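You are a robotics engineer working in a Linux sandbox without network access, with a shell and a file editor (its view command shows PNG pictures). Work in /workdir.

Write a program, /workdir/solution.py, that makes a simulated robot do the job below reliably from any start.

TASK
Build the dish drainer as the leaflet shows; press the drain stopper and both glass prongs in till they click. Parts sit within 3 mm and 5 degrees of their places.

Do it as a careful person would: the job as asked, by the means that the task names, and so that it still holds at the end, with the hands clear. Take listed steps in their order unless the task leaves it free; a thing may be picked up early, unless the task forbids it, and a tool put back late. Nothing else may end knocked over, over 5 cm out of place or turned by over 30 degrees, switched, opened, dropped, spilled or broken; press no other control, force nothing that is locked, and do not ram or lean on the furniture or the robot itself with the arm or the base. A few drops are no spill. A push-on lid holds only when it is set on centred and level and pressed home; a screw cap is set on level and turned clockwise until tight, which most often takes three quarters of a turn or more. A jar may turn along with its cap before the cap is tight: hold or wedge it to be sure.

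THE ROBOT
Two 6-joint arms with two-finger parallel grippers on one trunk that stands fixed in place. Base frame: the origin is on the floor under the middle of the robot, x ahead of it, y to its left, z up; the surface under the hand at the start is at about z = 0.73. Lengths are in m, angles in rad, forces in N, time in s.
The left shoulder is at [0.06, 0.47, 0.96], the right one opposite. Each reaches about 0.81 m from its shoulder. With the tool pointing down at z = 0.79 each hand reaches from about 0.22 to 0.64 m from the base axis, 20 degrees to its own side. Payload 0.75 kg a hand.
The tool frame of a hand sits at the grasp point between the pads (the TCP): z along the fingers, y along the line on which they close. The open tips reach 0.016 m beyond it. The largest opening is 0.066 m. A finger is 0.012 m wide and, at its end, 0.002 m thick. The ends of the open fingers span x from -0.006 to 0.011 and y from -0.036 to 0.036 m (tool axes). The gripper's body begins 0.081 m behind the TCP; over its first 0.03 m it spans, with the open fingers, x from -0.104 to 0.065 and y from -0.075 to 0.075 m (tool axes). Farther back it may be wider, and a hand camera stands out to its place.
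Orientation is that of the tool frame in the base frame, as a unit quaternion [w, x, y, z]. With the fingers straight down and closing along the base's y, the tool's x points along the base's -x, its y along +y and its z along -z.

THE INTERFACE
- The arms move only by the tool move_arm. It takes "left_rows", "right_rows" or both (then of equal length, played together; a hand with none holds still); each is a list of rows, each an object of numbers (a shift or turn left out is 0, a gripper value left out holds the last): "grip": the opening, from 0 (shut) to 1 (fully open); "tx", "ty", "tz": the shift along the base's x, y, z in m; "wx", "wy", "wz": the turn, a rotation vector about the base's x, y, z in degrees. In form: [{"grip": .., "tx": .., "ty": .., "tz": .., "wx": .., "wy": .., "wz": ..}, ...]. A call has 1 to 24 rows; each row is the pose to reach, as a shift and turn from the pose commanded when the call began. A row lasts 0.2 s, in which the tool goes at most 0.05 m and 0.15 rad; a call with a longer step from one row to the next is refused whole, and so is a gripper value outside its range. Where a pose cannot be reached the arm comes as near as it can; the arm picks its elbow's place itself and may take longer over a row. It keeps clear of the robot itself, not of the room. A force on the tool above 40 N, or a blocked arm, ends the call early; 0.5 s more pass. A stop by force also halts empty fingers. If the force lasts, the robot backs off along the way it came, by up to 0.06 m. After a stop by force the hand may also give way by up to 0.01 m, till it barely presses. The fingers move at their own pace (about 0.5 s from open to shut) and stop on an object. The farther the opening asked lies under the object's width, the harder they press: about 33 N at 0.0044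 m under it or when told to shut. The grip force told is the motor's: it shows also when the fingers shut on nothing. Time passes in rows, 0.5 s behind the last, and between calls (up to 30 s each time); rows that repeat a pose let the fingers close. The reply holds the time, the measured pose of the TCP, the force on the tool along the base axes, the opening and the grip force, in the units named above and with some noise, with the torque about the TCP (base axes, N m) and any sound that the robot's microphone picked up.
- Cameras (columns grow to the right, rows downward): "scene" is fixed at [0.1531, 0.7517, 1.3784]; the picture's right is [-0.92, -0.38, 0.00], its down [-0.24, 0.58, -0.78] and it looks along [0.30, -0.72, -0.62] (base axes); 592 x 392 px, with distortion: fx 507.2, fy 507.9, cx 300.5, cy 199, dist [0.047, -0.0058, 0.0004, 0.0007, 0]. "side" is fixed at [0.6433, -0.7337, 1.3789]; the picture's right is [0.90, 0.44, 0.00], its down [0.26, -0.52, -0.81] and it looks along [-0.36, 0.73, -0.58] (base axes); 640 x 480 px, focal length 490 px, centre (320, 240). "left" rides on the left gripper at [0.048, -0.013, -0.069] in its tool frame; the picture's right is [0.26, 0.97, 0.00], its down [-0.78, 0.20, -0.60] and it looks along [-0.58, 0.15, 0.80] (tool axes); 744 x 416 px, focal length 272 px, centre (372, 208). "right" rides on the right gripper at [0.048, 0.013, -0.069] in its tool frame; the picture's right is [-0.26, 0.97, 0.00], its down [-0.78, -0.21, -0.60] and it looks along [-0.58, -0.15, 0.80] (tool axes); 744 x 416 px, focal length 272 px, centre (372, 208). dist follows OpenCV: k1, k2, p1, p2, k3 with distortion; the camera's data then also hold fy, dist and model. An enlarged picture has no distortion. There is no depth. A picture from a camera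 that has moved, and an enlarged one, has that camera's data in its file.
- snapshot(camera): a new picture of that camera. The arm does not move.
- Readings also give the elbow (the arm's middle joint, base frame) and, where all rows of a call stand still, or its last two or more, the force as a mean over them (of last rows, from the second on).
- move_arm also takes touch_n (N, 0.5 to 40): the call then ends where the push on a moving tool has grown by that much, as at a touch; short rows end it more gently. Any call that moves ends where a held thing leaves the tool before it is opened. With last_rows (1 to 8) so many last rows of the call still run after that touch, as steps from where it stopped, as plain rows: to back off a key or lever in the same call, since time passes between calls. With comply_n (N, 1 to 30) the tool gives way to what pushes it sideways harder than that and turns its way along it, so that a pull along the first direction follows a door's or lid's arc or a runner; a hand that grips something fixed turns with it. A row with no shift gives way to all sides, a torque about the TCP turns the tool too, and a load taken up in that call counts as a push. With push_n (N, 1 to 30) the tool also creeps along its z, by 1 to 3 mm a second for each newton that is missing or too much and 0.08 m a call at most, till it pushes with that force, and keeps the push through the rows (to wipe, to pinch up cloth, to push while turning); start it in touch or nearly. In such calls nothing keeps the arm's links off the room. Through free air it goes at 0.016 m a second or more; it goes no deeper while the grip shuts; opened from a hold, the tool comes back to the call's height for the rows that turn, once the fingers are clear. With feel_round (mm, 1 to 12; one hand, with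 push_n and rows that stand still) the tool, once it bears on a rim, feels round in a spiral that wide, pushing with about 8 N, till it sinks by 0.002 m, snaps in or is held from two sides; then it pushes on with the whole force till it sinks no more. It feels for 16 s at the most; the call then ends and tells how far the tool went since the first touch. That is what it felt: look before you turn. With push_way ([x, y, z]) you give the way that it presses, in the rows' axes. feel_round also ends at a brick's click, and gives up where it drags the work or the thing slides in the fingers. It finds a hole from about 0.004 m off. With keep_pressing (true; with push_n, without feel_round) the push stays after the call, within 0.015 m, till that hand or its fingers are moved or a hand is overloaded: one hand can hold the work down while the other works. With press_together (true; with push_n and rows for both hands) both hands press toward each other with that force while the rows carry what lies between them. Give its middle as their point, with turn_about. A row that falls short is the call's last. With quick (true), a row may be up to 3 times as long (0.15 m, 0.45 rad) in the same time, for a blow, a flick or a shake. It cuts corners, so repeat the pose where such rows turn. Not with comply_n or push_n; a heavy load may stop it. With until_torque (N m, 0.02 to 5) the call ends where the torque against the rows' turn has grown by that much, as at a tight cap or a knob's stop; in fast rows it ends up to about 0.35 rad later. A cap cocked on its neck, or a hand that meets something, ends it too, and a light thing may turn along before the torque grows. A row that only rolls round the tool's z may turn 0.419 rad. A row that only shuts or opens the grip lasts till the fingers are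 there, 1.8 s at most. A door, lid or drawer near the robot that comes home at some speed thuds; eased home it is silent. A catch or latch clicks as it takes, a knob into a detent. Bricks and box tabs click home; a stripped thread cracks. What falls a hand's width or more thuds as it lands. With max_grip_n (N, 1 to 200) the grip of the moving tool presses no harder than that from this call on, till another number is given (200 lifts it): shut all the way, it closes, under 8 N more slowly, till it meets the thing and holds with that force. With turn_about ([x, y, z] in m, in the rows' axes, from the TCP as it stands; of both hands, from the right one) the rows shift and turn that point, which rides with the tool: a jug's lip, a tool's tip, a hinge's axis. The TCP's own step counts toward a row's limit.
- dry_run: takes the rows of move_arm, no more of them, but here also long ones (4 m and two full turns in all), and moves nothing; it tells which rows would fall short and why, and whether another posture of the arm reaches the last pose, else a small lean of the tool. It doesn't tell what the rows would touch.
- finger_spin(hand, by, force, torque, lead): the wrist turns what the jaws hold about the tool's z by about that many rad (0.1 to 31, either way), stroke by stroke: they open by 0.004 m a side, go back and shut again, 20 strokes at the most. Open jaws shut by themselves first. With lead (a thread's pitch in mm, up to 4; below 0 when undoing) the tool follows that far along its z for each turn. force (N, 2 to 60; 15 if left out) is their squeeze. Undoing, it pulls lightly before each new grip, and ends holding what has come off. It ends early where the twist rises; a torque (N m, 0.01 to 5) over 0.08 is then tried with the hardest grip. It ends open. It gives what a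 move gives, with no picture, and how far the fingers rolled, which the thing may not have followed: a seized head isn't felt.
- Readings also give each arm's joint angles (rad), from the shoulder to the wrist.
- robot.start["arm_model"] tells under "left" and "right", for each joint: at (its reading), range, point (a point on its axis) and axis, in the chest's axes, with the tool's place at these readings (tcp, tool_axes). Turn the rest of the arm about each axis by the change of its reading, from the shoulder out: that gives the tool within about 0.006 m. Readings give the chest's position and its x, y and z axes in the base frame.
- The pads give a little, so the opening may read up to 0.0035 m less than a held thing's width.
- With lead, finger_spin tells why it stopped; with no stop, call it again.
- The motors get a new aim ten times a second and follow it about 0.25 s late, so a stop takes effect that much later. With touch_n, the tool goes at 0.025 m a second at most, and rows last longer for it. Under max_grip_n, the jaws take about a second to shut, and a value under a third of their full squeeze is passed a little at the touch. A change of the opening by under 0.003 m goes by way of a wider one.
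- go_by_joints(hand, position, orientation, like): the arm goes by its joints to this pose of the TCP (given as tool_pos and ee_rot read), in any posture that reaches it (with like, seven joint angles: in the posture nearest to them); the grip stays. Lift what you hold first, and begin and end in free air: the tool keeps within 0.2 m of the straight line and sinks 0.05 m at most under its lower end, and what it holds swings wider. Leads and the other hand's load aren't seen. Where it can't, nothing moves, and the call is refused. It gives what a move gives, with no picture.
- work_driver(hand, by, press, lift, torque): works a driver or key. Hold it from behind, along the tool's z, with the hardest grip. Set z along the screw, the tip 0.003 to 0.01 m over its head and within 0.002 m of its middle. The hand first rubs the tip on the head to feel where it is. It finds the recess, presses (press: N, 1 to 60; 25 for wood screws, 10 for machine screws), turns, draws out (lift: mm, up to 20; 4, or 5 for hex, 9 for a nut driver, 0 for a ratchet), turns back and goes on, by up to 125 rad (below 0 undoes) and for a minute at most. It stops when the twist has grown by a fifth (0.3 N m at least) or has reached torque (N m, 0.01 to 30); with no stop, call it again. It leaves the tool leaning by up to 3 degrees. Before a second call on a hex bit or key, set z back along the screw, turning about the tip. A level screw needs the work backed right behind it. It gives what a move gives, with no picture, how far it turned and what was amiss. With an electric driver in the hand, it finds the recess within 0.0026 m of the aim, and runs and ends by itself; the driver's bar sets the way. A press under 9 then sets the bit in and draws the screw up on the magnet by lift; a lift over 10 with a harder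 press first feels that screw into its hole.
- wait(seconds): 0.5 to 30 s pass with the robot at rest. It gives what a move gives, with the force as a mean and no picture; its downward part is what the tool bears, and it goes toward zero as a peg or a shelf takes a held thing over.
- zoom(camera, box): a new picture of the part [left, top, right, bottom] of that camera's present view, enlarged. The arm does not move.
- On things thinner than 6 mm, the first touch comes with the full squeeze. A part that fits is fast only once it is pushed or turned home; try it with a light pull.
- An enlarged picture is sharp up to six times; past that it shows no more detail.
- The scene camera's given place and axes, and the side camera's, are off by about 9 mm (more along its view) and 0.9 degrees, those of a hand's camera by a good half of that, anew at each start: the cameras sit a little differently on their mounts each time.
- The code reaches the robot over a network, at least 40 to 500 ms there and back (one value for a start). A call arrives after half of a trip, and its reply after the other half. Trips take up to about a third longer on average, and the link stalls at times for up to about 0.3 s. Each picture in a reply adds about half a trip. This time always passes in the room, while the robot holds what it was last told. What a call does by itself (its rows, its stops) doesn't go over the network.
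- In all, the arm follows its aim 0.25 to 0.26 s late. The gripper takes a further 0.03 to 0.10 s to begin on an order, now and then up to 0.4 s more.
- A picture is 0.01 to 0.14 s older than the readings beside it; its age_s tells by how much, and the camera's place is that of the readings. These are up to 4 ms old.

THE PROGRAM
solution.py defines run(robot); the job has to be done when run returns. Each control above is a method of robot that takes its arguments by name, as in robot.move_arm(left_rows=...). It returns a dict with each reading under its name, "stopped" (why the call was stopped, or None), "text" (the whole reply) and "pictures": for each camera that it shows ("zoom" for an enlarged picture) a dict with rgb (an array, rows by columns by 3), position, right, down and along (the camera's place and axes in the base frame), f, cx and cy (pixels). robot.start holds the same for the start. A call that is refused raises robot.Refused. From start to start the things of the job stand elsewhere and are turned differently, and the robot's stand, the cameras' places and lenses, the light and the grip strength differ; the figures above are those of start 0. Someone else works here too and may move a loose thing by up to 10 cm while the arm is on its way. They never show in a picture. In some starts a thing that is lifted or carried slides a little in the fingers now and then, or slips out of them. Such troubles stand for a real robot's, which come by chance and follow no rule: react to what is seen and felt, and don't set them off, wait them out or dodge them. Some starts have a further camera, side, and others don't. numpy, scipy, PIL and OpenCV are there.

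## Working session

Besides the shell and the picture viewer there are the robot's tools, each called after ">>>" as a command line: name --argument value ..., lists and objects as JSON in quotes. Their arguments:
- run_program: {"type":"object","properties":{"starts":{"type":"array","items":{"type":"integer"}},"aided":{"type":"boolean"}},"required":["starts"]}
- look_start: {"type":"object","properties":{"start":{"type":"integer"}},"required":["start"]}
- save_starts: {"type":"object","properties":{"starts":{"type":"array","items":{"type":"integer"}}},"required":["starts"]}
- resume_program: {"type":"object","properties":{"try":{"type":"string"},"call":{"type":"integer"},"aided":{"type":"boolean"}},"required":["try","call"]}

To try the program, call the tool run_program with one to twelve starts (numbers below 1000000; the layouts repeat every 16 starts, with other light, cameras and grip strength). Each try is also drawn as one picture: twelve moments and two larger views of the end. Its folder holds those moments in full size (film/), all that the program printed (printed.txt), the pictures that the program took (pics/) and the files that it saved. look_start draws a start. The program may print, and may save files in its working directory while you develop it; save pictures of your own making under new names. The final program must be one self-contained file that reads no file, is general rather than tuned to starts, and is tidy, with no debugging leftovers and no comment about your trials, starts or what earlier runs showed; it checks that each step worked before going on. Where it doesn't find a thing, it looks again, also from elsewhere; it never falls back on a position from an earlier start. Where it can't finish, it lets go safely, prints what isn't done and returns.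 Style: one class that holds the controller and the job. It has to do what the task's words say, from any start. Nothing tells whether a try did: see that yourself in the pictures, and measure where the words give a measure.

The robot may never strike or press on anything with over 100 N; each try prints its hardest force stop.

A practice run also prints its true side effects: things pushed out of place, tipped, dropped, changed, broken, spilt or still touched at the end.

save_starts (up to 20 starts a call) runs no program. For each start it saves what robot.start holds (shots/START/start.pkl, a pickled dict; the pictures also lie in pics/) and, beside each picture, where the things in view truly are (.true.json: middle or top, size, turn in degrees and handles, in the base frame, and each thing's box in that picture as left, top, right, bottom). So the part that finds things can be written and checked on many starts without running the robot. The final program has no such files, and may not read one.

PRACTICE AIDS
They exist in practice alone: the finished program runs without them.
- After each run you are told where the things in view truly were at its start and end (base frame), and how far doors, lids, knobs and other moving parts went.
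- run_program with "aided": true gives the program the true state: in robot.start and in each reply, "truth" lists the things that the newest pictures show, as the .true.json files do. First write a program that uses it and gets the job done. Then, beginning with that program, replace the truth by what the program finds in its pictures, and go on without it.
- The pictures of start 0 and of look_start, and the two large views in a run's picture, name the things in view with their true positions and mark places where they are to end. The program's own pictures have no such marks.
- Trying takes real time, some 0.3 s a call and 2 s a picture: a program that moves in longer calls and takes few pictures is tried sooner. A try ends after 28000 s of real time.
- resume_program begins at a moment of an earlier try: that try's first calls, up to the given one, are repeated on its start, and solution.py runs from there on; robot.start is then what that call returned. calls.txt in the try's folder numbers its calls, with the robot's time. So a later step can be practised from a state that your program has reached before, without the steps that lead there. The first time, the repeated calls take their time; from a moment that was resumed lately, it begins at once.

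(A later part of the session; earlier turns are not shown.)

```bash
cd /workdir; cat src/f_job.py
```

```text
    # ------------------------------------------------------------ looking for things

    def lookouts(self, places):
        views = []
        for (x, y, heading, tilt), arm in product(places, self.free_arms()):
            self.travel(arm, frame((x, y * arm.side, 1.07), attitude(heading * arm.side, tilt)), OPENING)
            views.append(self.snapshot(arm, blur=6))
        return views

    def look_round(self, place, distance, tilt):
        """Views of a place from three sides."""
        arms = sorted(self.free_arms(), key=lambda arm: norm(arm.shoulder - place))
        views = []
        for arm in (arms[0], arms[0], arms[-1]):
            before = [self.pose(view.arm, view) for view in views]
            if not self.watch(arm, place[None], distance, tilt, unlike=before):
                arm = arms[0]
                self.watch(arm, place[None], distance, tilt, unlike=before)
            views.append(self.snapshot(arm, blur=4))
        return views

    def learn_errors(self, views):
        """Learns the arms' errors roughly, so that their views agree: on the holders, then from each one's base."""
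        kit, doubt, sightings = self.missing(), self.P.copy(), []
        for holder in [thing for thing in kit if thing.kind in STOCK]:
            self.find(holder, views)
        for arm in self.arms:
            own = [view for view in views if view.arm is arm]
            if self.find(self.base, own):
                self.fit_all(own, [self.base])
                sightings.append((self.pose(self.base), self.chain(arm)[1]))
        for thing in kit:
            thing.parent = None
        self.P, self.first_place = self.P + 0.2 * doubt, None
        if len(sightings) == 2:
            (Ta, Ga), (Tb, Gb) = sightings
            H, split = adjoint(inverse(Ta)) @ (Gb - Ga), gap(np.eye(4), inverse(Ta) @ Tb)
            if norm(split[:3]) < 0.15 and norm(split[3:]) < 25 * DEG:
                self.x = self.x - self.P @ H.T @ np.linalg.solve(H @ self.P @ H.T, split)

    def survey(self):
        """Calibrates the hand cameras on the fingers and looks for the whole kit."""
        views = [self.new_view(arm, self.robot.start['pictures'][arm.name], blur=8) for arm in self.arms]
        for view in views:
            self.calibrate(view)
        views += self.lookouts(LOOKOUTS[0])
        self.learn_errors(views)
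        views += self.lookouts(LOOKOUTS[1])
        for thing in self.missing():
            self.find(thing, views)

    def lose(self, thing):
        """Gives up a thing's place; it is searched for before anything else is done."""
        if self.is_held(thing):
            thing.parent.held = None
        if thing.seat:
            thing.seat.part = thing.seat = None
        thing.lost_at = np.minimum(self.box(thing)[0][:3, 3], [np.inf, np.inf, TABLE + 0.05])
        self.put(thing, None, self.pose(thing), np.zeros(6))

    def search(self, thing):
        """Looks for a thing round where it was last seen, and then all over the table."""
        place, thing.lost_at = thing.lost_at, None
        if place is None or not self.find(thing, self.look_round(place, 0.33, -5), place):
            if not any(self.find(thing, self.lookouts(places)) for places in LOOKOUTS):
                raise RuntimeError('the %s is not in sight' % thing.kind)
        # Which way up a fallen part lies shows only from close by.
        if thing.handled and thing.kind in TELLTALE:
            self.lose(thing)
            self.find(thing, self.look_round(thing.lost_at, 0.16 + thing.mesh.half.max(), 0), thing.lost_at)

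    def missing(self):
        return [thing for thing in self.things if not thing.parent]

    def wanted(self):
        """The things to be searched for before the job can go on."""
        missing = self.missing()
        urgent = [thing for thing in missing if thing is self.base or thing.lost_at is not None]
        lacking = [seat.kind for seat in self.waiting()[:1] if not self.supply(seat.kind)]
        return urgent or [thing for thing in missing if any(member.kind in lacking for member in self.family(thing))]

    def confirm(self, thing, views, shift):
        """Measures a thing again, allowing for a small shift of what it stands on. Raises where it is not there."""
        root = self.root(thing)
        if self.is_held(root):
            return self.measure_held(root.parent, views)
        self.loosen(root.slot, self.slide_sd(self.pose(root), shift, min(shift / root.mesh.half.max(), 3 * DEG)))
        # What is fitted first may catch on wrong edges and mislead the rest, so a poor fit is tried in reverse.
        before, outcomes = (self.x, self.P), []
        for order in (1, -1):
            self.x, self.P = map(np.copy, before)
            outcomes.append((self.fit_all(views[::order], self.family(root)[::order]), self.x, self.P))
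            if outcomes[0][0] > 0.66:
                break
        support, self.x, self.P = max(outcomes, key=lambda outcome: outcome[0])
        strayed = thing is not root and self.fit_all(views, [thing]) < 0.3 and self.fit_all(views, [root]) > 0.5
        if strayed or support < 0.5:
            missing = thing if strayed else root
            self.lose(missing)
            raise RuntimeError('the %s is not where it was' % missing.kind)

    def loosen_in_hand(self, arm, sd):
        """Adds uncertainty to a held part's place, in mm and degrees about the pads."""
        self.loosen(arm.held.slot, sd * np.repeat([MM, DEG], 3), about=inverse(self.in_hand(arm)) @ frame(PAD))

    def measure_held(self, arm, views):
        """Measures how a part sits in the fingers, allowing for more and more of a slip."""
        for sd in ([1.5, 0.1, 1.5, 0.2, 1.5, 0.2], [4, 1, 4, 3, 8, 2], [6, 1, 6, 3, 15, 2]):
            self.loosen_in_hand(arm, sd)
            if self.fit_all(views, [arm.held]) > 0.42:
                return
        raise RuntimeError('the %s is not seen in the hand' % arm.held.kind)

    def barely_held(self, arm):
        """Whether the held part has slid down to the very tips of the fingers."""
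        return box_distance(carry(self.pose(arm), [PAD])[0], self.box(arm.held)) > 4.5 * MM

    # ------------------------------------------------------------ taking

    def grasp(self, arm, thing, tool, opening, width):
        """From just short of a tool pose given in a thing's axes, goes there by sight and shuts the fingers."""
        def short_of(distance):
            return self.pose(thing) @ tool @ frame((0, 0, -distance))

        def miss():
            return np.abs(carry(inverse(short_of(0)) @ self.pose(arm), [PAD])[0] - PAD)

        goal = short_of(0)
        try:
            self.confirm(thing, [self.snapshot(arm)], 3 * MM)
            self.line(arm, short_of(0.028), opening=opening)
            self.confirm(thing, [self.snapshot(arm)], MM)
            for distance in (0.022, 0.019, 0.017):
                self.steer(arm, short_of(distance))
                if miss()[1] < 0.2 * (opening - width):
                    break
            thing.handled = True
            self.line(arm, short_of(0.007), 0.008)
            self.steer(arm, short_of(0))
            if miss().max() > 2.5 * MM:
                self.steer(arm, short_of(0))
            if miss().max() > 5 * MM:
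                raise RuntimeError('the fingers do not get to the %s' % thing.kind)
            self.relax(arm)
            self.set_grip(arm, 0)
            # A grip that reads too wide on a held part has caught a finger of the other hand.
            if not -3.8 * MM < arm.opening - width < (0.3 if self.is_held(thing) else 4) * MM or arm.opening < MM:
                if not self.is_held(thing):
                    self.lose(thing)
                raise RuntimeError('the fingers missed the %s' % thing.kind)
        except RuntimeError:
            arm.failed.append(goal)
            self.withdraw(arm, max(opening, arm.opening))
            raise

    def withdraw(self, arm, opening):
        self.relax(arm)
        self.set_grip(arm, opening)
        self.line(arm, self.pose(arm) @ frame((0, 0, -0.05)), 0.01)

    def take(self, grip):
        """Grasps a part, which rides on that hand from then on."""
        arm, part, holds = grip.arm, grip.part, self.holds[grip.part.kind]
        self.grasp(arm, part, grip.tool, holds.opening[grip.hold], holds.width[grip.hold])
        part.home = part.home or new_seat(part.kind, self.table, inverse(self.pose(self.table)) @ self.pose(part), 0)
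        # The pads centre the part and more or less square it; it keeps its place and turn along them.
        pads = holds.tools[grip.hold] @ frame(PAD)
        offset = gap(frame(PAD), inverse(self.pose(arm)) @ self.pose(part) @ grip.spin @ pads)
        self.put(part, arm, moved(frame(PAD), offset * [1, 0, 1, 0.3, 1, 0.3]) @ inverse(pads), np.zeros(6))
        arm.held, arm.tool, self.other(arm).held = part, holds.tools[grip.hold], None
        roll, _, yaw = np.abs(offset[3:]) / DEG
        self.loosen_in_hand(arm, [1, 0.5, 1 + 0.1 * roll, 0.8 + 0.5 * roll, 1, 0.8 + 0.5 * yaw])

    def draw_out(self, arm):
        """Draws a held part that lies with one end under a hoop out along its own length."""
        T, corners = self.pose(arm.held), arm.held.mesh.corners
        points = np.linspace(corners[::2], corners[1::2], 24).reshape(-1, 3)
        covered = np.zeros(len(points), bool)
        for hoop in self.located():
            if hoop.kind == 'hoop' and hoop is not self.root(hoop):
                covered |= box_distance(carry(T, points), self.box(hoop)) < 4 * MM
        along = points[:, 2] - carry(inverse(self.in_hand(arm)), [PAD])[0, 2]
        if abs(T[2, 2]) < 0.5 and covered.any() and abs(along[covered].mean()) > 0.02:
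            inward = np.sign(along[covered].mean())
            depth = (inward * along).max() - (inward * along)[covered].min() + 5 * MM
            self.line(arm, raised(self.pose(arm), 0.015), 0.007)
            self.line(arm, frame(-inward * depth * T[:3, 2] * [1, 1, 0]) @ self.pose(arm), 0.007)

    def lift(self, arm):
        """Lifts the held part straight up, clear of what it stands in."""
        self.draw_out(arm)
        corners, boxes = carry(self.pose(arm.held), arm.held.mesh.corners), self.obstacles()[len(self.fixtures):]
        clear = [height for height in np.arange(0.05, 0.12, 0.01)
                 if all(box_distance(corners + [0, 0, height], box).min() > 8 * MM for box in boxes)]
        self.line(arm, raised(self.pose(arm), min(clear, default=0.12)), 0.007)

    def pick(self, grip, seat):
        self.approach(grip.arm, self.pose(grip.part) @ grip.tool)
        self.take(grip)
        grip.part.tries = 0
        if not self.engaged(grip.part, seat):
            self.lift(grip.arm)

    def change_hands(self, grip, meeting):
        """Passes a part to the grip's hand, in mid-air at the pose meeting."""
        taker, giver = grip.arm, self.other(grip.arm)
        moves = [(giver, meeting @ inverse(self.in_hand(giver)), None),
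                 (taker, meeting @ grip.tool @ STANDOFF, OPENING)]
        for arm, goal, opening in moves[::-1]:
            self.travel(arm, frame((0, 0.08 * arm.side, 0)) @ goal, opening)
        for arm, goal, _ in moves:
            self.line(arm, goal)
        self.measure_held(giver, [self.snapshot(giver)])
        opening = self.present_hold(giver).opening[0]
        self.take(grip)
        self.withdraw(giver, opening)
        for arm in (giver, taker):
            self.line(arm, frame((0, 0.08 * arm.side, 0)) @ self.pose(arm))

    def slide_base(self, slide):
        """Pinches the base's rim and draws the base over the table."""
        arm = slide.arm
        if self.other(arm).held:
            self.park(self.other(arm))
        self.approach(arm, *(frame(stop) @ self.pose(self.base) @ slide.tool for stop in [(0, 0, 0), *slide.stops]))
        self.grasp(arm, self.base, slide.tool, self.RIM_OPENING, 3 * MM)
        start = self.pose(arm)
        with suppress(RuntimeError):
            for stop in slide.stops:
                self.line(arm, frame(stop) @ start, 0.008, push=0)
        self.base.rel = frame((self.pose(arm) - start)[:3, 3] * [1, 1, 0]) @ self.base.rel
        self.withdraw(arm, self.RIM_OPENING)
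        self.line(arm, self.pose(arm) @ frame((0, 0, -0.07)), opening=OPENING)
        self.confirm(self.base, [self.snapshot(arm)], 8 * MM)

    # ------------------------------------------------------------ fitting

    def tool_over(self, plan, height):
        """The tool pose that has the held part so high over its seat."""
        return raised(self.seat_pose(plan.seat), height) @ plan.spin @ inverse(self.in_hand(plan.arm))

    def sights(self, seat, *heights):
        """The corners of a seat's part at some heights over it."""
        return np.vstack([carry(raised(self.seat_pose(seat), h), self.meshes[seat.kind].corners) for h in heights])

    def post_watcher(self, plan, unlike=()):
        feet = self.sights(plan.seat, plan.seat.depth + 4 * MM)[::2]
        way = [self.joints_to(plan.arm, self.tool_over(plan, h)) for h in (0, plan.seat.depth, plan.seat.depth + 0.06)]
        self.watch(self.other(plan.arm), feet, 0.2, 25, way, unlike)

    def inspect(self, plan, first=False):
        """Measures the held part against its seat with both cameras."""
        seat, watcher = plan.seat, self.other(plan.arm)
        points = self.sights(seat, self.offset(plan.part, seat)[1], max(seat.depth - 0.03, 0))
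        points = np.vstack([points + 0.012, points - 0.012])
        views = [self.snapshot(watcher) if first else self.close_up(watcher, points), self.snapshot(plan.arm)]
        if seat.parent is not self.table:
            self.confirm(seat.parent, views, 3 * MM if first else 0.5 * MM)
        if seat.kind == 'divider' and seat.parent is self.base and self.fit_all(views, self.fitted('cup')) < 0.4:
            self.verify(*self.fitted('cup'), views)
            raise RuntimeError('the cup has shifted')
        self.measure_held(plan.arm, views[::-1])
        if self.plan_for(plan.arm, seat).cost > self.HOPELESS:
            raise RuntimeError('the %s cannot be set down as it is held' % seat.kind)

    def lower(self, plan, height):
        """Comes down over the seat in steps that keep the joints turning one way, correcting as it goes."""
        for _ in range(5):
            aside, now = self.offset(plan.part, plan.seat)
            if now < height + 1.5 * MM and (aside < MM or now < height - 0.5 * MM):
                break
            step = np.clip(0.6 * (now - height), 3 * MM, 0.02)
            self.steer(plan.arm, self.tool_over(plan, min(max(now - step, height), now - MM)),
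                       0.4 * DEG if now > plan.seat.depth + 8 * MM else DEG)

    def sink(self, plan):
        """Pushes the part down its seat, harder where it sticks. Tells whether it got home."""
        part, seat, push = plan.part, plan.seat, 0.0
        clicks = seat.kind in ROUND and seat.parent is self.base
        most_at_mouth, most_inside = (6, 24) if clicks else (2, 12)
        seen_down = self.offset(part, seat)[1] < 1.5 * MM
        # A divider that misses its slot swings in the fingers instead of stopping the hand, so it must be seen in.
        in_doubt = seat.kind == 'divider'
        for _ in range(40):
            aside, height = self.offset(part, seat)
            if in_doubt and height < seat.depth - (7 * MM if aside < 2.5 * MM else 0.02):
                self.inspect(plan)
                if not self.entered(part, seat):
                    break
                in_doubt = False
                continue
            if aside > 4.5 * MM and self.foot_heights(part, seat).min() > seat.depth - 4 * MM:
                break
            step = 3.5 * MM if in_doubt or height > seat.depth - 3 * MM else np.clip(height / 3, 4 * MM, 0.012)
            self.steer(plan.arm, self.tool_over(plan, max(height - step, -2 * MM)), push=push)
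            now = self.offset(part, seat)[1]
            if clicks and ('click' in self.heard or 'snap' in self.heard):
                return True
            if height - now > MM:
                push /= 2
                continue
            if now < 2 * MM and (not clicks or seen_down and push >= 12):
                return True
            inside = now < seat.depth - (5 * MM if in_doubt else 2 * MM)
            push += 4 if inside else 2
            if push > (most_inside if inside else most_at_mouth):
                break
        return False

    def place(self, plan):
        """Sets the held part into its seat, watched from another side at each attempt. Tells whether it got home."""
        arm, part, seat = plan.arm, plan.part, plan.seat
        self.heard, away, posts = '', not self.engaged(part, seat), []
        if away:
            self.travel(arm, self.tool_over(plan, seat.depth + 0.03), descend=False)
        for attempt in range(4):
            self.post_watcher(plan, posts)
            posts.append(self.pose(self.other(arm)))
            self.inspect(plan, first=True)
            if away and not attempt:
                self.line(arm, self.tool_over(plan, seat.depth + 0.03))
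            elif not self.entered(part, seat):
                self.line(arm, raised(self.pose(arm), seat.depth + 0.022 - self.offset(part, seat)[1]), 0.007)
            for height in (0.014, 0.006):
                self.lower(plan, seat.depth + height)
                self.inspect(plan)
            self.lower(plan, seat.depth + 0.002)
            if self.sink(plan):
                return True
            self.relax(arm)
        self.inspect(plan)
        return False

    def lean(self, hoop):
        """How far the top of a fitted hoop is out of the upright plane of its seat."""
        return abs(carry(inverse(self.seat_pose(hoop.seat)) @ self.pose(hoop), [HOOP_TOP])[0, 0])

    def wiggle(self, arm, seat):
        """Twists a gripped hoop to and fro. The rails shift on their pegs, and their holes' walls right all hoops."""
        axis = self.seat_pose(seat)
        start = inverse(axis) @ self.pose(arm)
        start[0, 3] -= carry(start, [PAD])[0, 0]
        for angle in (-3.5, 3.5):
            self.line(arm, axis @ flat(yaw=angle * DEG) @ start, 0.005, push=0)
        self.steer(arm, axis @ flat(yaw=3 * DEG) @ start, push=0)

    def let_go(self, arm, bearer):
        opening = self.present_hold(arm).opening[0]
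        self.hand_over(arm.held, bearer, [0.7 * MM] * 3 + [DEG] * 3)
        arm.held = None
        self.withdraw(arm, opening)

    def install(self, plan):
        arm, part, seat = plan.arm, plan.part, plan.seat
        home = self.place(plan)
        if not home:
            arm.failed.append(self.tool_over(plan, 0))
        elif part.kind == 'hoop':
            self.wiggle(arm, seat)
            self.loosen(part.slot, [0, 0, 0, 0, 0, 2 * DEG])
        # A part that sticks half way is let go, as pulling it out would take other parts along.
        if home or self.entered(part, seat):
            self.let_go(arm, self.base)
            views = [self.close_up(self.other(arm), self.sights(seat, -0.02, 0.02)), self.snapshot(arm)]
            self.confirm(self.base, views, MM)
            if not self.shows(part, views):
                self.lose(part)
            elif self.sits(part, seat) and (home or part.kind not in ROUND):
                seat.fills += 1
                return self.settle(part, seat)
        else:
            self.lift(arm)
        raise RuntimeError('the %s is not home' % part.kind)

    def shows(self, part, views):
        """Measures a part on its own and tells whether it is there."""
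        self.loosen(part.slot, [MM] * 3 + [DEG] * 3)
        return self.fit_all(views, [part]) > 0.3

    def sits(self, part, seat):
        aside, height = self.offset(part, seat)
        return aside < 5 * MM and height < 3 * MM and self.foot_heights(part, seat).max() < 5 * MM

    def verify(self, part, views):
        """Makes sure that a fitted part is in its seat, from close by if the views leave doubt. Raises if not."""
        if self.shows(part, views) and self.sits(part, part.seat):
            return
        views = self.look_round(self.box(part)[0][:3, 3], 0.2, 10)
        if not self.clearest(views, part):
            raise RuntimeError('the %s is hidden from view' % part.kind)
        self.confirm(self.base, views, MM)
        if not (self.shows(part, views) and self.sits(part, part.seat)):
            self.lose(part)
            raise RuntimeError('the %s is out of its seat' % part.kind)

    def settle(self, part, seat):
        """Records that a part sits in a seat."""
        wobble = 1.5 if seat.kind in ROUND + ('divider',) else 0.2
        self.put(part, self.base, seat.rel, np.r_[[0.4 * MM] * 3, wobble * DEG, wobble * DEG, 0.5 * DEG])
        part.seat, seat.part = seat, part

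    def deliver(self, arm, seat):
        """Sets the held part into a seat, or passes it to the other hand if that comes cheaper."""
        plan, holds, taker = self.plan_for(arm, seat), self.holds[seat.kind], self.other(arm)
        costs, spins, meetings = (table[0] for table in self.pass_costs(arm, self.present_hold(arm), seat.kind))
        spins = holds.spins[spins]
        tools = spins @ holds.tools
        costs = costs + self.costs_ahead(seat)[int(taker is self.arms[1])] + self.mistrust(taker, meetings @ tools)
        plan.part.tries += 1
        if plan.part.tries > 5 or min(plan.cost, costs.min() - 5) > self.HOPELESS:
            self.put_back(arm)
        elif plan.cost < self.HOPELESS and (plan.cost < costs.min() or self.engaged(plan.part, seat)):
            self.install(plan)
        else:
            if self.engaged(plan.part, seat):
                self.lift(arm)
            k = costs.argmin()
            self.change_hands(Record(arm=taker, part=plan.part, hold=k, spin=spins[k], tool=tools[k]), meetings[k])

    def put_back(self, arm):
        """Sets the held part down where it came from, by sight if that can be done. One that is in a seat stays."""
        part, home = arm.held, arm.held.home
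        for seat in self.waiting():
            if seat.kind == part.kind and self.entered(part, seat):
                return self.let_go(arm, self.base)
        plan = self.plan_for(arm, home)
        try:
            self.place(plan)
        except RuntimeError:
            if not arm.held:
                raise
            with suppress(RuntimeError):
                self.line(arm, raised(self.seat_pose(home), home.depth + 3 * MM) @ plan.spin @ arm.tool, 0.007)
        if arm.held:
            self.let_go(arm, home.parent)
            self.lose(part)

    # ------------------------------------------------------------ the job

    def next_seat(self, kind):
        """The seat to fill next with a part of a kind, and the cost of doing so."""
        seats = [seat for seat in self.waiting() if seat.kind == kind]
        seats = [seat for seat in seats if self.engaged(self.supply(kind)[0], seat)] or seats
        if kind == 'hoop':
            # Hoops go in from their holder's side, so that none has to pass between two others.
            side = np.sign(self.pose(self.supply(kind)[0].home.parent)[1, 3])
            seats = [max(seats, key=lambda seat: side * self.seat_pose(seat)[1, 3])]
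        costs = self.seat_costs(seats)[0]
        return seats[costs.argmin()], costs.min()

    def advance(self):
        """Takes one step toward the finished drainer from whatever state things are in."""
        if self.wanted():
            return self.search(self.wanted()[0])
        if not self.waiting():
            return self.review()
        kind = self.waiting()[0].kind
        arm = next((arm for arm in self.arms if arm.held), None)
        if arm:
            with suppress(RuntimeError):
                self.measure_held(arm, [self.snapshot(arm)])
            if arm.held.kind != kind:
                return self.put_back(arm)
        seat, cost = self.next_seat(kind)
        if arm and self.barely_held(arm) and not self.engaged(arm.held, seat):
            return self.put_back(arm)
        # A slide shakes the hoops, so the base is best brought to its last place before them.
        before_hoops = kind == 'hoop' and not (self.fitted('hoop') or arm or seat.slides)
        bearable = self.EASY if seat.slides < self.SLIDES else self.HOPELESS
        slide = (before_hoops or cost > bearable) and self.best_slide(seat)
        if slide and slide.blocked:
            self.pick(self.best_pick(seat, slide.stops[-1]), seat)
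        elif slide:
            seat.slides += 1
            self.slide_base(slide)
        elif arm:
            self.deliver(arm, seat)
        else:
            self.pick(self.best_pick(seat), seat)

    def right_hoop(self, hoops):
        """Wiggles the one of some fitted hoops that is easiest to get at."""
        holds, choices = self.holds['hoop'], list(product(self.arms, hoops))
        costs = np.array([self.pick_costs(arm, hoop)[:, 0] for arm, hoop in choices]) + 1e4 * ~holds.upright[:, None]
        choice, hold, spin = np.unravel_index(costs.argmin(), costs.shape)
        (arm, hoop), tool = choices[choice], holds.spins[spin] @ holds.tools[hold]
        opening = holds.width[hold] + 9 * MM
        self.approach(arm, self.pose(hoop) @ tool)
        self.grasp(arm, hoop, tool, opening, holds.width[hold])
        try:
            self.steer(arm, self.seat_pose(hoop.seat) @ tool, push=0)
            self.wiggle(arm, hoop.seat)
        finally:
            self.withdraw(arm, opening)

    def review(self):
        """Looks the drainer over: opens the seat of a part that is out of place, and rights hoops that lean."""
        overview = self.look_round(raised(self.pose(self.base), 0.05)[:3, 3], 0.3, 0)
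        self.confirm(self.base, overview, 3 * MM)
        leaning = [hoop for hoop in self.fitted('hoop') if self.lean(hoop) > 3 * MM]
        for seat in self.seats:
            self.verify(seat.part, overview)
        self.reviews += 1
        self.finished = not leaning or self.reviews >= self.REVIEWS
        if not self.finished:
            self.right_hoop(leaning)
        elif leaning:
            print('All parts are in, but a hoop still leans.')

    def build(self):
        with suppress(RuntimeError):
            self.survey()
        progress, patience = 0, self.PATIENCE
        while patience > 0 and not self.finished:
            try:
                self.advance()
            except RuntimeError as trouble:
                print('Setback:', trouble)
                patience -= self.BUMP * ('force' in str(trouble))
                if 'reach' in str(trouble):
                    with suppress(RuntimeError):
                        self.park(self.random.choice(self.free_arms()))
            before, progress = progress, sum(min(seat.fills, self.FILLS) for seat in self.seats)
            patience = self.PATIENCE if progress > before else patience - 1
        for arm in self.arms:
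            with suppress(RuntimeError):
                if arm.held:
                    self.put_back(arm)
        for arm in self.arms:
            with suppress(RuntimeError):
                self.park(arm)
        if self.waiting():
            print('Not fitted:', ', '.join(seat.kind for seat in self.waiting()))
        elif not self.finished:
            print('All parts went in, but the finished drainer could not be checked.')


def run(robot):
    DrainerBuilder(robot).build()
```

```bash
cd /workdir; cat src/d_move.py; cat src/e_plan.py
```

```text
    # ------------------------------------------------------------ moving

    def joints_to(self, arm, T):
        """The joint readings at which the tool truly has the pose T, or comes nearest to it."""
        q = joints_for(arm.shoulder, T)
        for _ in range(3):
            read = T @ inverse(self.tool_chain(arm, q)[0]) @ forward(arm.shoulder, q)[0]
            q = joints_for(arm.shoulder, drawn_in(arm.shoulder, read, REACH))
        q[4] = min(q[4], WRIST_BEND)
        return q

    def play(self, arm, commands, opening):
        """Plays up to 24 joint commands as rows. Returns what went amiss, and raises where a held part is gone."""
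        grip = {} if opening is None else {'grip': float(np.clip(opening / OPENING, 0, 1))}
        origin = forward(arm.shoulder, arm.command)[0]
        steps = [gap(origin, forward(arm.shoulder, q)[0]) / [1, 1, 1, DEG, DEG, DEG] for q in commands]
        rows = [dict(zip(('tx', 'ty', 'tz', 'wx', 'wy', 'wz'), step.tolist()), **grip) for step in steps]
        try:
            reply = self.robot.move_arm(**{arm.name + '_rows': rows})
        except self.robot.Refused as refusal:
            return str(refusal)
        self.take_readings(reply)
        arm.command = commands[-1]
        trouble = reply['stopped'] or next((key for key in reply if 'out of reach' in key), '')
        if trouble:
            arm.command, arm.lead = arm.q, np.zeros(6)
        for hand in self.arms:
            if hand.held and (hand.opening < MM or 'left the tool' in trouble and hand is arm):
                kind = hand.held.kind
                self.lose(hand.held)
                raise RuntimeError('the %s slipped out of the fingers' % kind)
        return trouble

    def send(self, arm, commands, opening):
        """Plays any number of joint commands, with more rows where they lie far apart. Raises where they fall short."""
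        dense = [arm.command]
        for q in commands:
            step = gap(forward(arm.shoulder, dense[-1])[0], forward(arm.shoulder, q)[0])
            dense.extend(np.linspace(dense[-1], q, 2 + int(max(norm(step[:3]) / 0.045, norm(step[3:]) / 0.14)))[1:])
        for first in range(1, len(dense), 24):
            trouble = self.play(arm, dense[first:first + 24], opening)
            if trouble:
                raise RuntimeError(trouble)

    def follow(self, arm, waypoints, pace=0.035, opening=None, push=None):
        """Moves through joint waypoints at a pace per row, leading each joint by its friction.

        With push, the hand may touch something, and ends up pressing down with about that many newtons.
        """
        Q = np.array([arm.q, *waypoints])
        poses = [forward(arm.shoulder, q)[0] for q in Q]
        steps = np.array([gap(a, b) for a, b in zip(poses, poses[1:])])
        lengths = np.max([norm(steps[:, :3]), 0.28 * norm(steps[:, 3:]), 0.15 * np.abs(np.diff(Q, axis=0)).max(1)], 0)
        clock = np.r_[0, np.cumsum(lengths / pace + 1e-9)]
        ticks = np.linspace(0, clock[-1], 2 + int(clock[-1]))
        path = np.array([np.interp(ticks, clock, joint) for joint in Q.T]).T
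        commands = []
        for q, change in zip(path, np.diff(path, axis=0, append=path[-1:])):
            arm.lead = np.clip(arm.lead + 10 * change, -FRICTION_LAG, FRICTION_LAG)
            commands.append(q + arm.lead)
        if push:
            point = self.pose(arm.held or arm)[:3, 3]
            commands = list(commands - push * SOFTNESS * jacobian(arm.shoulder, arm.q, point)[2])
        far = int(lengths.sum() > 0.02)
        self.send(arm, commands + commands[-1:] * far, opening)
        if push is None:
            arm.command = arm.command + (1 if far else 0.6) * (arm.q + arm.lead - arm.command)

    def straight(self, arm, start, goal):
        step = gap(start, goal)
        shares = np.linspace(0, 1, 2 + int(norm(step[:3]) / 0.012))[1:]
        return [self.joints_to(arm, moved(start, share * step)) for share in shares]

    def line(self, arm, goal, pace=0.02, opening=None, push=None):
        self.follow(arm, self.straight(arm, self.pose(arm), goal), pace, opening, push)

    def steer(self, arm, goal, slack=0.8 * DEG, push=None):
        """A small, exact move. Shoulder and elbow stick, so they are not reversed for a slight tilt."""
        step = self.joints_to(arm, goal) - arm.q
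        J = jacobian(arm.shoulder, arm.q, self.pose(arm.held or arm)[:3, 3])
        weights, wanted, free = np.array([1, 1, 0.3, 0.03, 0.03, 0.1]), J @ step, np.ones(6)
        for joint in (2, 1):
            if step[joint] * arm.lead[joint] <= 0:
                fewer = free * (np.arange(6) != joint)
                trial = np.linalg.lstsq(weights[:, None] * J * fewer, weights * wanted, rcond=1e-9)[0]
                miss = J @ trial - wanted
                if norm(miss[3:]) < slack and abs(miss[2]) < 1.5 * MM:
                    step, free = trial, fewer
        self.follow(arm, [arm.q + step], 0.006, push=push)

    def relax(self, arm):
        """Takes all load off the joints, so that the hand stays put when it lets go."""
        arm.lead = np.zeros(6)
        self.play(arm, np.linspace(arm.command, arm.q, 3)[1:], None)

    def set_grip(self, arm, opening):
        """Works the fingers, once more if a stop may have halted them."""
        if self.play(arm, [arm.command], opening):
            self.play(arm, [arm.command], opening)

    # ------------------------------------------------------------ keeping clear

    def balls(self, arm, q):
        """Balls in the base frame that cover an arm's hand, its forearm and what it holds."""
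        T, _, places = forward(arm.shoulder, q)
        hand = self.carried_balls(arm)
        return np.vstack([np.c_[carry(T, hand[:, :3]), hand[:, 3]],
                          np.c_[np.linspace(places[2], places[3], 7), np.full(7, 0.045)]])

    def carried_balls(self, arm):
        balls = hand_balls(arm.opening, arm.side)
        if arm.held:
            corners = carry(self.in_hand(arm), arm.held.mesh.corners)
            balls = np.vstack([balls, np.c_[corners, np.full(8, 3 * MM)]])
        return balls

    def in_hand(self, arm):
        return inverse(self.pose(arm)) @ self.pose(arm.held)

    def solids(self, thing):
        """Boxes that cover a thing."""
        return boxes_on(self.pose(thing), HOOP_BOXES) if thing.kind == 'hoop' else [self.box(thing)]

    def obstacles(self, but=()):
        standing = [t for t in self.located() if not self.is_held(t) and not any(t is b for b in but)]
        return self.fixtures + [box for thing in standing for box in self.solids(thing)]

    def trunk_for(self, arm, T):
        """The robot keeps its commands clear of its trunk: the box that this amounts to for a tool near T."""
        q = self.joints_to(arm, T)
        command = forward(arm.shoulder, q + FRICTION_LAG)[0]
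        return self.tool_chain(arm, q)[0] @ inverse(command) @ TRUNK_BOX[0], TRUNK_BOX[1]

    def crowding(self, poses, balls, boxes, margin):
        """A cost for tool poses at which the hand's balls come near to boxes."""
        centres = carry(poses, balls[..., :3])
        room = np.min([box_distance(centres, box) for box in boxes], 0) - balls[..., 3]
        return tightness(room, margin).max(-1)

    def elbow_room(self, arm, waypoints, posture=None):
        """The least distance on a way to the other arm, as it stands or in another posture."""
        far = self.balls(self.other(arm), self.other(arm).q if posture is None else posture)
        near = np.vstack([self.balls(arm, q) for q in waypoints])
        return (cdist(near[:, :3], far[:, :3]) - near[:, 3:] - far[:, 3]).min()

    def route(self, arm, goal, descend=True):
        """Joint waypoints to a pose, or to a place over it. Long ways lead over the top of everything."""
        start, balls, boxes = self.pose(arm), self.carried_balls(arm), self.obstacles()
        levels = [0.15, 0.2, 0.29] + [0, 0.1] * bool(norm((goal - start)[:2, 3]) < 0.1)
        options = []
        for level in TABLE + np.array(levels):
            up, over = (raised(T, max(level - (carry(T, balls[:, :3])[:, 2] - balls[:, 3]).min(), 0))
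                        for T in (start, goal))
            up, over = (drawn_in(arm.shoulder, high, max(0.565, norm(wrist_of(low) - arm.shoulder)))
                        for high, low in ((up, start), (over, goal)))
            across = np.linspace(self.joints_to(arm, up), self.joints_to(arm, over), 16)
            poses = np.array([self.tool_chain(arm, q)[0] for q in across])
            options.append((self.crowding(poses, balls, boxes, 0.03).max() + 0.5 * level, level, up, over, across))
        _, _, up, over, across = min(options, key=lambda option: option[:2])
        return self.straight(arm, start, up) + list(across[1:]) + self.straight(arm, over, goal if descend else over)

    def travel(self, arm, goal, opening=None, descend=True):
        """Goes to a pose, after parking the other arm if that is in the way or would be hemmed in."""
        other, way = self.other(arm), self.route(arm, goal, descend)
        if self.elbow_room(arm, way) < 0.04 or self.elbow_room(other, self.way_out(other), way[-1]) < 0.015:
            self.park(other)
            way = self.route(arm, goal, descend)
        self.follow(arm, way, 0.028 if arm.held else 0.04, opening)

    def approach(self, arm, *poses):
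        """Brings the open hand to just short of the first of some poses, with the other arm clear of them all."""
        if self.elbow_room(arm, [self.joints_to(arm, T) for T in poses]) < 0.05:
            self.park(self.other(arm))
        try:
            self.travel(arm, poses[0] @ STANDOFF, OPENING)
        except RuntimeError:
            arm.failed.append(poses[0])
            raise

    def way_out(self, arm):
        return self.route(arm, frame((0.36, 0.42 * arm.side, 1.03), attitude(0, 0)))

    def back_away(self, arm):
        """Takes a short step away from the other arm."""
        start, balls = self.pose(arm), self.carried_balls(arm)
        poses = np.array([frame(0.05 * np.divide(d, norm(d))) @ start
                          for d in product((-1, 0, 1), (-1, 0, 1), (0, 1)) if any(d)])
        room = [self.elbow_room(arm, [self.joints_to(arm, T)]) for T in poses]
        cost = self.crowding(np.array([poses, (poses + start) / 2]), balls, self.obstacles(), 0.02).sum(0)
        self.line(arm, poses[np.argmin(cost + 0.1 * strain(arm.shoulder, poses) - 20 * np.array(room))])

    def park(self, arm):
        """Takes an arm out to its own side. Where the arms hem each other in, the freer one goes first."""
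        def room(arm):
            return self.elbow_room(arm, self.way_out(arm))

        other = self.other(arm)
        if room(arm) < 0.06 and not other.held and (arm.held or room(other) > room(arm)):
            self.park(other)
        for _ in range(5):
            if arm.held or room(arm) > 0.06:
                break
            self.back_away(arm)
        if room(arm) < 0.015:
            raise RuntimeError('the arms are in the way of each other')
        self.follow(arm, self.way_out(arm))

    def go_to_any(self, arm, poses):
        """Takes the open hand to the first of some poses that it can get to past the other arm, if there is one."""
        for T in poses:
            way = self.route(arm, T)
            if self.elbow_room(arm, way) > 0.03:
                if norm(way[-1] - arm.q) > 0.08:
                    self.follow(arm, way, 0.04, OPENING)
                return True
        return False

    def watch(self, arm, points, distance, tilt, avoid=(), unlike=()):
        """Brings a free hand to where its camera has a clear sight of the points.

        It keeps away from the other arm and from that arm's postures in avoid, and from the poses in unlike.
        """
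        sight = np.array([-0.37, 0.14 * arm.side, 0.92])
        distances = (0.17, 0.2, 0.24, 0.28, 0.33, 0.4, 0.5)
        choices = np.array(list(product(range(0, 360, 15), range(-30, 50, 15), distances)))
        poses = np.array([frame(points.mean(0), attitude(h, t)) @ frame(-d * sight - arm.camera.rel[:3, 3])
                          for h, t, d in choices])
        cost = strain(arm.shoulder, poses) + np.abs(choices[:, 1] - tilt) / 50 + 8 * np.abs(choices[:, 2] - distance)
        poses, cost = poses[cost < 6], cost[cost < 6]
        if not len(poses):
            return False
        balls, other = hand_balls(OPENING, arm.side), self.other(arm)
        far = np.vstack([self.balls(other, q) for q in [other.q, *avoid]])
        cost += self.crowding(poses, balls, self.obstacles(), 0.05) ** 2
        if other.held and other.held.kind == 'divider':
            # Seen on edge, as the carrier's camera sees it too, it would not show how it hangs.
            cost += 2 * np.maximum(1 - np.abs(poses[:, :3, :3] @ sight @ self.pose(other.held)[:3, 1]) / 0.55, 0)
        eyes = (poses @ arm.camera.rel)[:, None, :3, 3]
        rays = points + np.linspace(0.06, 0.9, 22)[:, None, None, None] * (eyes - points)
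        for thing in self.located():
            if not self.is_held(thing) and box_distance(points, self.box(thing)).min() > 0:
                hidden = (box_distance(rays, self.box(thing)) < 4 * MM).any(0).mean(1)
                cost += hidden * (0.5 if thing.kind == 'hoop' else 2)
        for k in np.argsort(cost)[:150]:
            room = (norm(carry(poses[k], balls[:, :3])[:, None] - far[:, :3]) - balls[:, 3:] - far[:, 3]).min()
            blocked = (norm(rays[:, k, :, None] - far[:, :3]) < far[:, 3]).any((0, 2)).mean()
            cost[k] += 10 * max(1 - room / 0.07, 0) ** 2 + 2 * blocked - 100
        for T in unlike:
            cost += 1.5 * np.exp(-(norm(((poses - T) @ arm.camera.rel)[:, :3, 3]) / 0.08) ** 2)
        best = poses[np.argsort(cost)[:12]]
        if self.go_to_any(arm, best):
            return True
        self.park(arm)
        return self.go_to_any(arm, best)
    # ------------------------------------------------------------ planning

    def waiting(self):
        return [seat for seat in self.seats if not seat.part]

    def fitted(self, kind):
        return [seat.part for seat in self.seats if seat.kind == kind and seat.part]

    def seat_pose(self, seat):
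        """Where a seat is; those of the hoops and the divider go by the rails and the cup."""
        T = self.pose(seat.parent) @ seat.rel
        bearers = self.fitted({'hoop': 'rail', 'divider': 'cup'}.get(seat.kind)) if seat.parent is self.base else []
        if len(bearers) == 2:
            a, b = (carry(self.pose(rail), [(seat.rel - rail.rel)[:3, 3] * [1, 0, 0]])[0] for rail in bearers)
            return flat(*(a + b)[:2] / 2, T[2, 3], np.arctan2(a[0] - b[0], b[1] - a[1]))
        return self.pose(bearers[0]) @ inverse(bearers[0].rel) @ seat.rel if bearers else T

    def offset(self, part, seat):
        """How far a part's lower end is off the line of a seat, and how high over it."""
        rel = inverse(self.seat_pose(seat)) @ self.pose(part)
        swing = 0 if part.kind in ROUND else abs(rel[1, 0]) * part.mesh.half[:2].max()
        return norm(rel[:2, 3]) + swing, rel[2, 3]

    def engaged(self, part, seat):
        aside, height = self.offset(part, seat)
        return aside < 0.012 and height < seat.depth + 5 * MM and self.pose(part)[2, 2] > 0.95

    def foot_heights(self, part, seat):
        return carry(inverse(self.seat_pose(seat)) @ self.pose(part), part.mesh.corners[::2])[:, 2]

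    def entered(self, part, seat):
        """Whether a part is well into a seat. A rail is so as soon as it is on one of its pegs."""
        aside, height = self.offset(part, seat)
        if part.kind == 'rail':
            return aside < 0.012 and self.foot_heights(part, seat).min() < seat.depth - 6 * MM
        return aside < 4.5 * MM and height < seat.depth - 4 * MM

    def supply(self, kind):
        """The loose parts of a kind. One in a hand, half in a seat or fallen onto something goes before the others."""
        loose = [part for part in self.located() if part.kind == kind and not part.seat]
        held = [part for part in loose if self.is_held(part)]
        begun = [part for part in loose for seat in self.seats
                 if seat.kind == kind and not seat.part and self.engaged(part, seat)]
        lodged = [part for part in loose if part.handled and part.parent is self.table
                  and (self.box(part)[0] - self.pose(self.table))[2, 3] > part.mesh.half.min() + 4 * MM]
        return held or begun[:1] or lodged or loose

    def room_costs(self, arm, holds, poses, boxes, part_box):
        """The cost of crowding for tool poses, given as a row for each hold."""
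        balls = grip_balls(holds, arm.side)[:, None]
        body = balls[0, 0][balls[0, 0, :, 2] < -0.072]
        return (self.crowding(poses, balls, boxes, 3 * MM + 0.6 * balls[..., 3])
                + self.crowding(poses, body, [self.box(self.base), part_box], 0.015))

    def mistrust(self, arm, poses):
        """A cost for tool poses like those at which the arm has failed."""
        return sum(1.5 * np.exp(-(apart(poses, failed) / 0.025) ** 2) for failed in arm.failed)

    def effort(self, arm, holds, poses, lift):
        """The cost of reaching tool poses, given as a row for each hold, and of lifting from them."""
        reach = np.maximum(strain(arm.shoulder, poses), strain(arm.shoulder, raised(poses, lift)))
        return holds.cost[:, None] + reach + self.mistrust(arm, poses)

    def pick_costs(self, arm, part):
        """The costs of taking a loose part, by hold, lean and spin."""
        holds = self.holds[part.kind]
        poses = self.pose(part) @ (holds.leans[:, None] @ holds.spins).reshape(-1, 4, 4) @ holds.tools[:, None]
        cost = self.effort(arm, holds, poses, 0.05) + 10 * (poses[..., 2, 2] > -0.5)
        boxes = self.obstacles(but=(part, self.base)) + boxes_on(self.pose(self.base), RIM_BOXES)
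        trunk = self.trunk_for(arm, poses.reshape(-1, 4, 4)[cost.argmin()])
        if cost.min() < 30:
            cost += self.room_costs(arm, holds, poses, boxes + [trunk], self.box(part))
            cost += self.crowding(poses @ STANDOFF, hand_balls(OPENING, arm.side), boxes, 4 * MM)
            # A part that has fallen may lie right beside things that topple easily.
            tall = [self.box(t) for t in self.located() if t.kind in TOP_HEAVY and not t.seat and t is not part]
            if part.handled and tall:
                cost += self.crowding(poses, grip_balls(holds, arm.side)[:, None], tall, 0.02)
        else:
            cost += 1e4
        return cost.reshape(len(cost), len(holds.leans), -1) + holds.lean_cost[:, None]

    def put_costs(self, arm, holds, seat, shifts=((0, 0, 0),)):
        """The costs of setting a part into a seat, by shift of the seat, hold and spin."""
        T, model = self.seat_pose(seat), self.meshes[seat.kind]
        poses = T @ holds.spins @ holds.tools[:, None]
        room = self.room_costs(arm, holds, poses, self.obstacles(but=[self.base] + self.supply(seat.kind)),
                               (T @ frame(model.middle), model.half)) + 1e4 * ~holds.upright[:, None]
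        return np.array([room + self.effort(arm, holds, frame(shift) @ poses, seat.lift) for shift in shifts])

    def present_hold(self, arm):
        """The hold that a hand has on its part, in the form of a table of holds."""
        holds, tool = self.holds[arm.held.kind], inverse(self.in_hand(arm))
        nearest = [apart(holds.tools, tool).argmin()]
        return Record(tools=tool[None], spins=holds.spins, nearest=nearest[0], opening=holds.opening[nearest],
                      width=holds.width[nearest], cost=holds.cost[nearest], upright=holds.upright[nearest])

    def plan_for(self, arm, seat):
        """The cheapest way to set a part into a seat with the hold that the hand has on it."""
        hold = self.present_hold(arm)
        costs = self.put_costs(arm, hold, seat)
        return Record(arm=arm, part=arm.held, seat=seat, spin=hold.spins[costs.argmin()], cost=costs.min())

    def pass_costs(self, giver, given, kind):
        """By the giver's and the taker's hold: the cost of a change of hands, the taker's spin and the meeting."""
        holds, meetings = self.holds[kind], MEETINGS @ frame(-self.meshes[kind].middle)

        def hand(arm, table, spins):
            tools = (spins @ table.tools[:, None]).reshape(-1, 4, 4)
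            poses, balls = meetings @ tools[:, None], grip_balls(table, arm.side).repeat(len(spins), 0)
            upturn = 5 * np.maximum(poses[..., 2, 2] + 0.2, 0) + 0.2 * (1 - meetings[:, 2, 2])
            return strain(arm.shoulder, poses) + upturn, carry(tools, balls[..., :3]), balls[0, :, 3]

        spins = len(holds.spins)
        giving, own, radii = hand(giver, given, holds.spins[:1])
        taking, far, _ = hand(self.other(giver), holds, holds.spins)
        both = (radii[:, None] + radii)[:, None]
        costs, places = np.zeros((len(own), len(far))), np.zeros((len(own), len(far)), int)
        for k, centres in enumerate(own):
            room = cdist(centres, far.reshape(-1, 3)).reshape(len(radii), len(far), -1) - both
            total = giving[k] + taking
            costs[k] = total.min(1) + tightness((room / (9 * MM + 0.4 * both)).min((0, 2)), 1)
            places[k] = total.argmin(1)
        costs, places = costs.reshape(len(own), -1, spins), places.reshape(len(own), -1, spins)
        spin = costs.argmin(2)
        return (0.3 + given.cost[:, None] + holds.cost + costs.min(2), spin,
                meetings[np.take_along_axis(places, spin[..., None], 2)[..., 0]])

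    def with_passes(self, kind, costs):
        """Costs by hand and hold, lowered wherever a change of hands or two come cheaper."""
        holds = self.holds[kind]
        if holds.passes is None:
            holds.passes = self.pass_costs(self.arms[0], holds, kind)[0]
        for _ in range(2):
            costs = np.minimum(costs, [(holds.passes + costs[1]).min(1), (holds.passes.T + costs[0]).min(1)])
        return costs

    def costs_ahead(self, seat, shift=(0, 0, 0)):
        """By hand and hold, the cost of getting a held part into a seat."""
        holds = self.holds[seat.kind]
        return self.with_passes(seat.kind, [self.put_costs(arm, holds, seat, [shift])[0].min(1) for arm in self.arms])

    def fetch_costs(self, kind):
        """By hand and hold, the cost of getting hold of a part of a kind."""
        costs = np.full((2, len(self.holds[kind].tools)), 1e4)
        for part, (k, arm) in product(self.supply(kind), enumerate(self.arms)):
            if part is arm.held:
                costs[k, self.present_hold(arm).nearest] = 0
            elif not self.is_held(part):
                costs[k] = np.minimum(costs[k], self.pick_costs(arm, part).min((1, 2)))
        return self.with_passes(kind, costs)

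    def seat_costs(self, seats, shifts=((0, 0, 0),)):
        """The costs of filling seats, by shift of the base and seat."""
        fetch = {kind: self.fetch_costs(kind) for kind in {seat.kind for seat in seats}}
        return np.min([[(self.put_costs(arm, self.holds[seat.kind], seat, shifts).min(2) + fetch[seat.kind][k]).min(1)
                        for seat in seats] for k, arm in enumerate(self.arms)], 0).T

    def best_pick(self, seat, shift=(0, 0, 0)):
        """The part, the hand and the hold to begin with for a seat, leaving suitable parts for the seats like it."""
        parts, holds = self.supply(seat.kind), self.holds[seat.kind]
        seats = ([seat] + [s for s in self.waiting() if s.kind == seat.kind and s is not seat])[:len(parts)]
        ahead = np.array([self.costs_ahead(s, shift) for s in seats])
        picks = np.array([[self.pick_costs(arm, part) for arm in self.arms] for part in parts])
        picks[picks > picks.min((1, 2, 3, 4), keepdims=True) + 2] = np.inf
        total = picks + ahead[:, None, :, :, None, None]
        least = total.min((2, 3, 4, 5))
        least[1:] = 0.8 * np.minimum(least[1:], 5)
        choice = linear_sum_assignment(least)[1][0]
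        if picks[choice].min() > 3 * self.HOPELESS:
            self.lose(parts[choice])
            raise RuntimeError('the %s cannot be got at' % seat.kind)
        hand, hold, lean, spin = np.unravel_index(total[0, choice].argmin(), picks.shape[1:])
        return Record(arm=self.arms[hand], part=parts[choice], hold=hold, spin=holds.spins[spin],
                      tool=holds.leans[lean] @ holds.spins[spin] @ holds.tools[hold])

    def base_ways(self, but=()):
        """Shifts of the base that are free of the other things, each with the corner of its way."""
        T, half = self.box(self.base)
        others = [t for t in self.located() if t.parent is self.table and not any(t is b for b in [self.base, *but])]
        outline = np.array(list(product(np.linspace(-1, 1, 13), np.linspace(-1, 1, 7), [0])))
        points = np.reshape([carry(self.box(t)[0], outline * t.mesh.half) for t in others], (-1, 3))
        points[:, 2] = T[2, 3]
        margin = np.minimum(box_distance(points, (T, half)) - MM, 0.012)
        home = self.first_place[:3, 3] - self.pose(self.base)[:3, 3]
        ways = []
        for dx, dy in product(np.arange(-0.1, 0.001, 0.0125), np.arange(-0.15, 0.151, 0.015)):
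            shift = (home + [dx, dy, 0]) * [1, 1, 0]
            for corner in (shift / 2, shift * [1, 0, 0], shift * [0, 1, 0]):
                stops = np.vstack([np.linspace(0, corner, 6), np.linspace(corner, shift, 6)])
                if norm(shift) > 0.02 and (box_distance(points - stops[:, None], (T, half)) > margin).all():
                    ways.append((corner, shift))
                    break
        return ways

    def rim_hold(self, stops):
        """The cheapest pinch on the base's rim for sliding it by the given shifts: cost, arm and tool pose."""
        spots = ([(x, y, 0) for x in (-100, -50, 0, 50, 100) for y in (-103, 103)]
                 + [(x, y, 90) for x in (-158, 158) for y in (-60, 0, 60)])
        choices = [(x, y, h + turn, tilt) for (x, y, h), turn, tilt in product(spots, (0, 180), (-25, 0, 25))]
        tools = np.array([frame(np.array([x, y, 17]) * MM, attitude(h, t)) @ frame(-PAD) for x, y, h, t in choices])
        base, family, options = self.pose(self.base), self.family(self.base), []
        own = [self.box(t) for t in family[1:]] + [TABLE_BOX]
        lever = np.abs(np.cross((base @ tools)[:, :3, 3] - base[:3, 3], stops[-1] / norm(stops[-1]))[:, 2])
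        holds = Record(cost=6 * lever + np.abs(choices)[:, 3] / 80)
        poses = np.array([frame(stop) for stop in [np.zeros(3), *stops]]) @ base @ tools[:, None]
        for arm in self.free_arms():
            balls = hand_balls(self.RIM_OPENING, arm.side)
            margin = 3 * MM + 0.6 * balls[:, 3]
            cost = self.effort(arm, holds, poses, 0) + self.crowding(poses, balls, self.obstacles(family), margin)
            cost += 2 * self.crowding(poses, balls, [TRUNK_BOX], 0.03)
            cost = cost.max(1) + self.crowding(poses[:, 0], balls, own, margin)
            options.append((cost.min(), arm, tools[cost.argmin()]))
        return min(options, key=lambda option: option[0])

    def best_slide(self, seat):
        """A slide of the base that eases this seat or the later ones, or None. The seat's part may be in its way."""
        free, parts = [(None, np.zeros(3))] + self.base_ways(), self.supply(seat.kind)
        ways = free + (self.base_ways(but=parts) if len(parts) == 1 and parts[0].parent is self.table else [])
        shifts, blocked = np.array([shift for _, shift in ways]), np.arange(len(ways)) >= len(free)
        later = [s for s in self.waiting() if s is not seat and (s.kind == seat.kind or len(self.fitted('rail')) == 2)]
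        costs = self.seat_costs([seat] + later, shifts)
        total = costs[:, 0] + 0.5 * np.minimum(costs[:, 1:], 4).sum(1) + 2 * norm(shifts) + 0.5 * blocked
        for k in np.argsort(total)[:15]:
            if total[k] < total[0] - 0.4:
                cost, arm, tool = self.rim_hold(ways[k])
                if cost < 3:
                    return Record(arm=arm, tool=tool, stops=ways[k], blocked=blocked[k])
        return None
```

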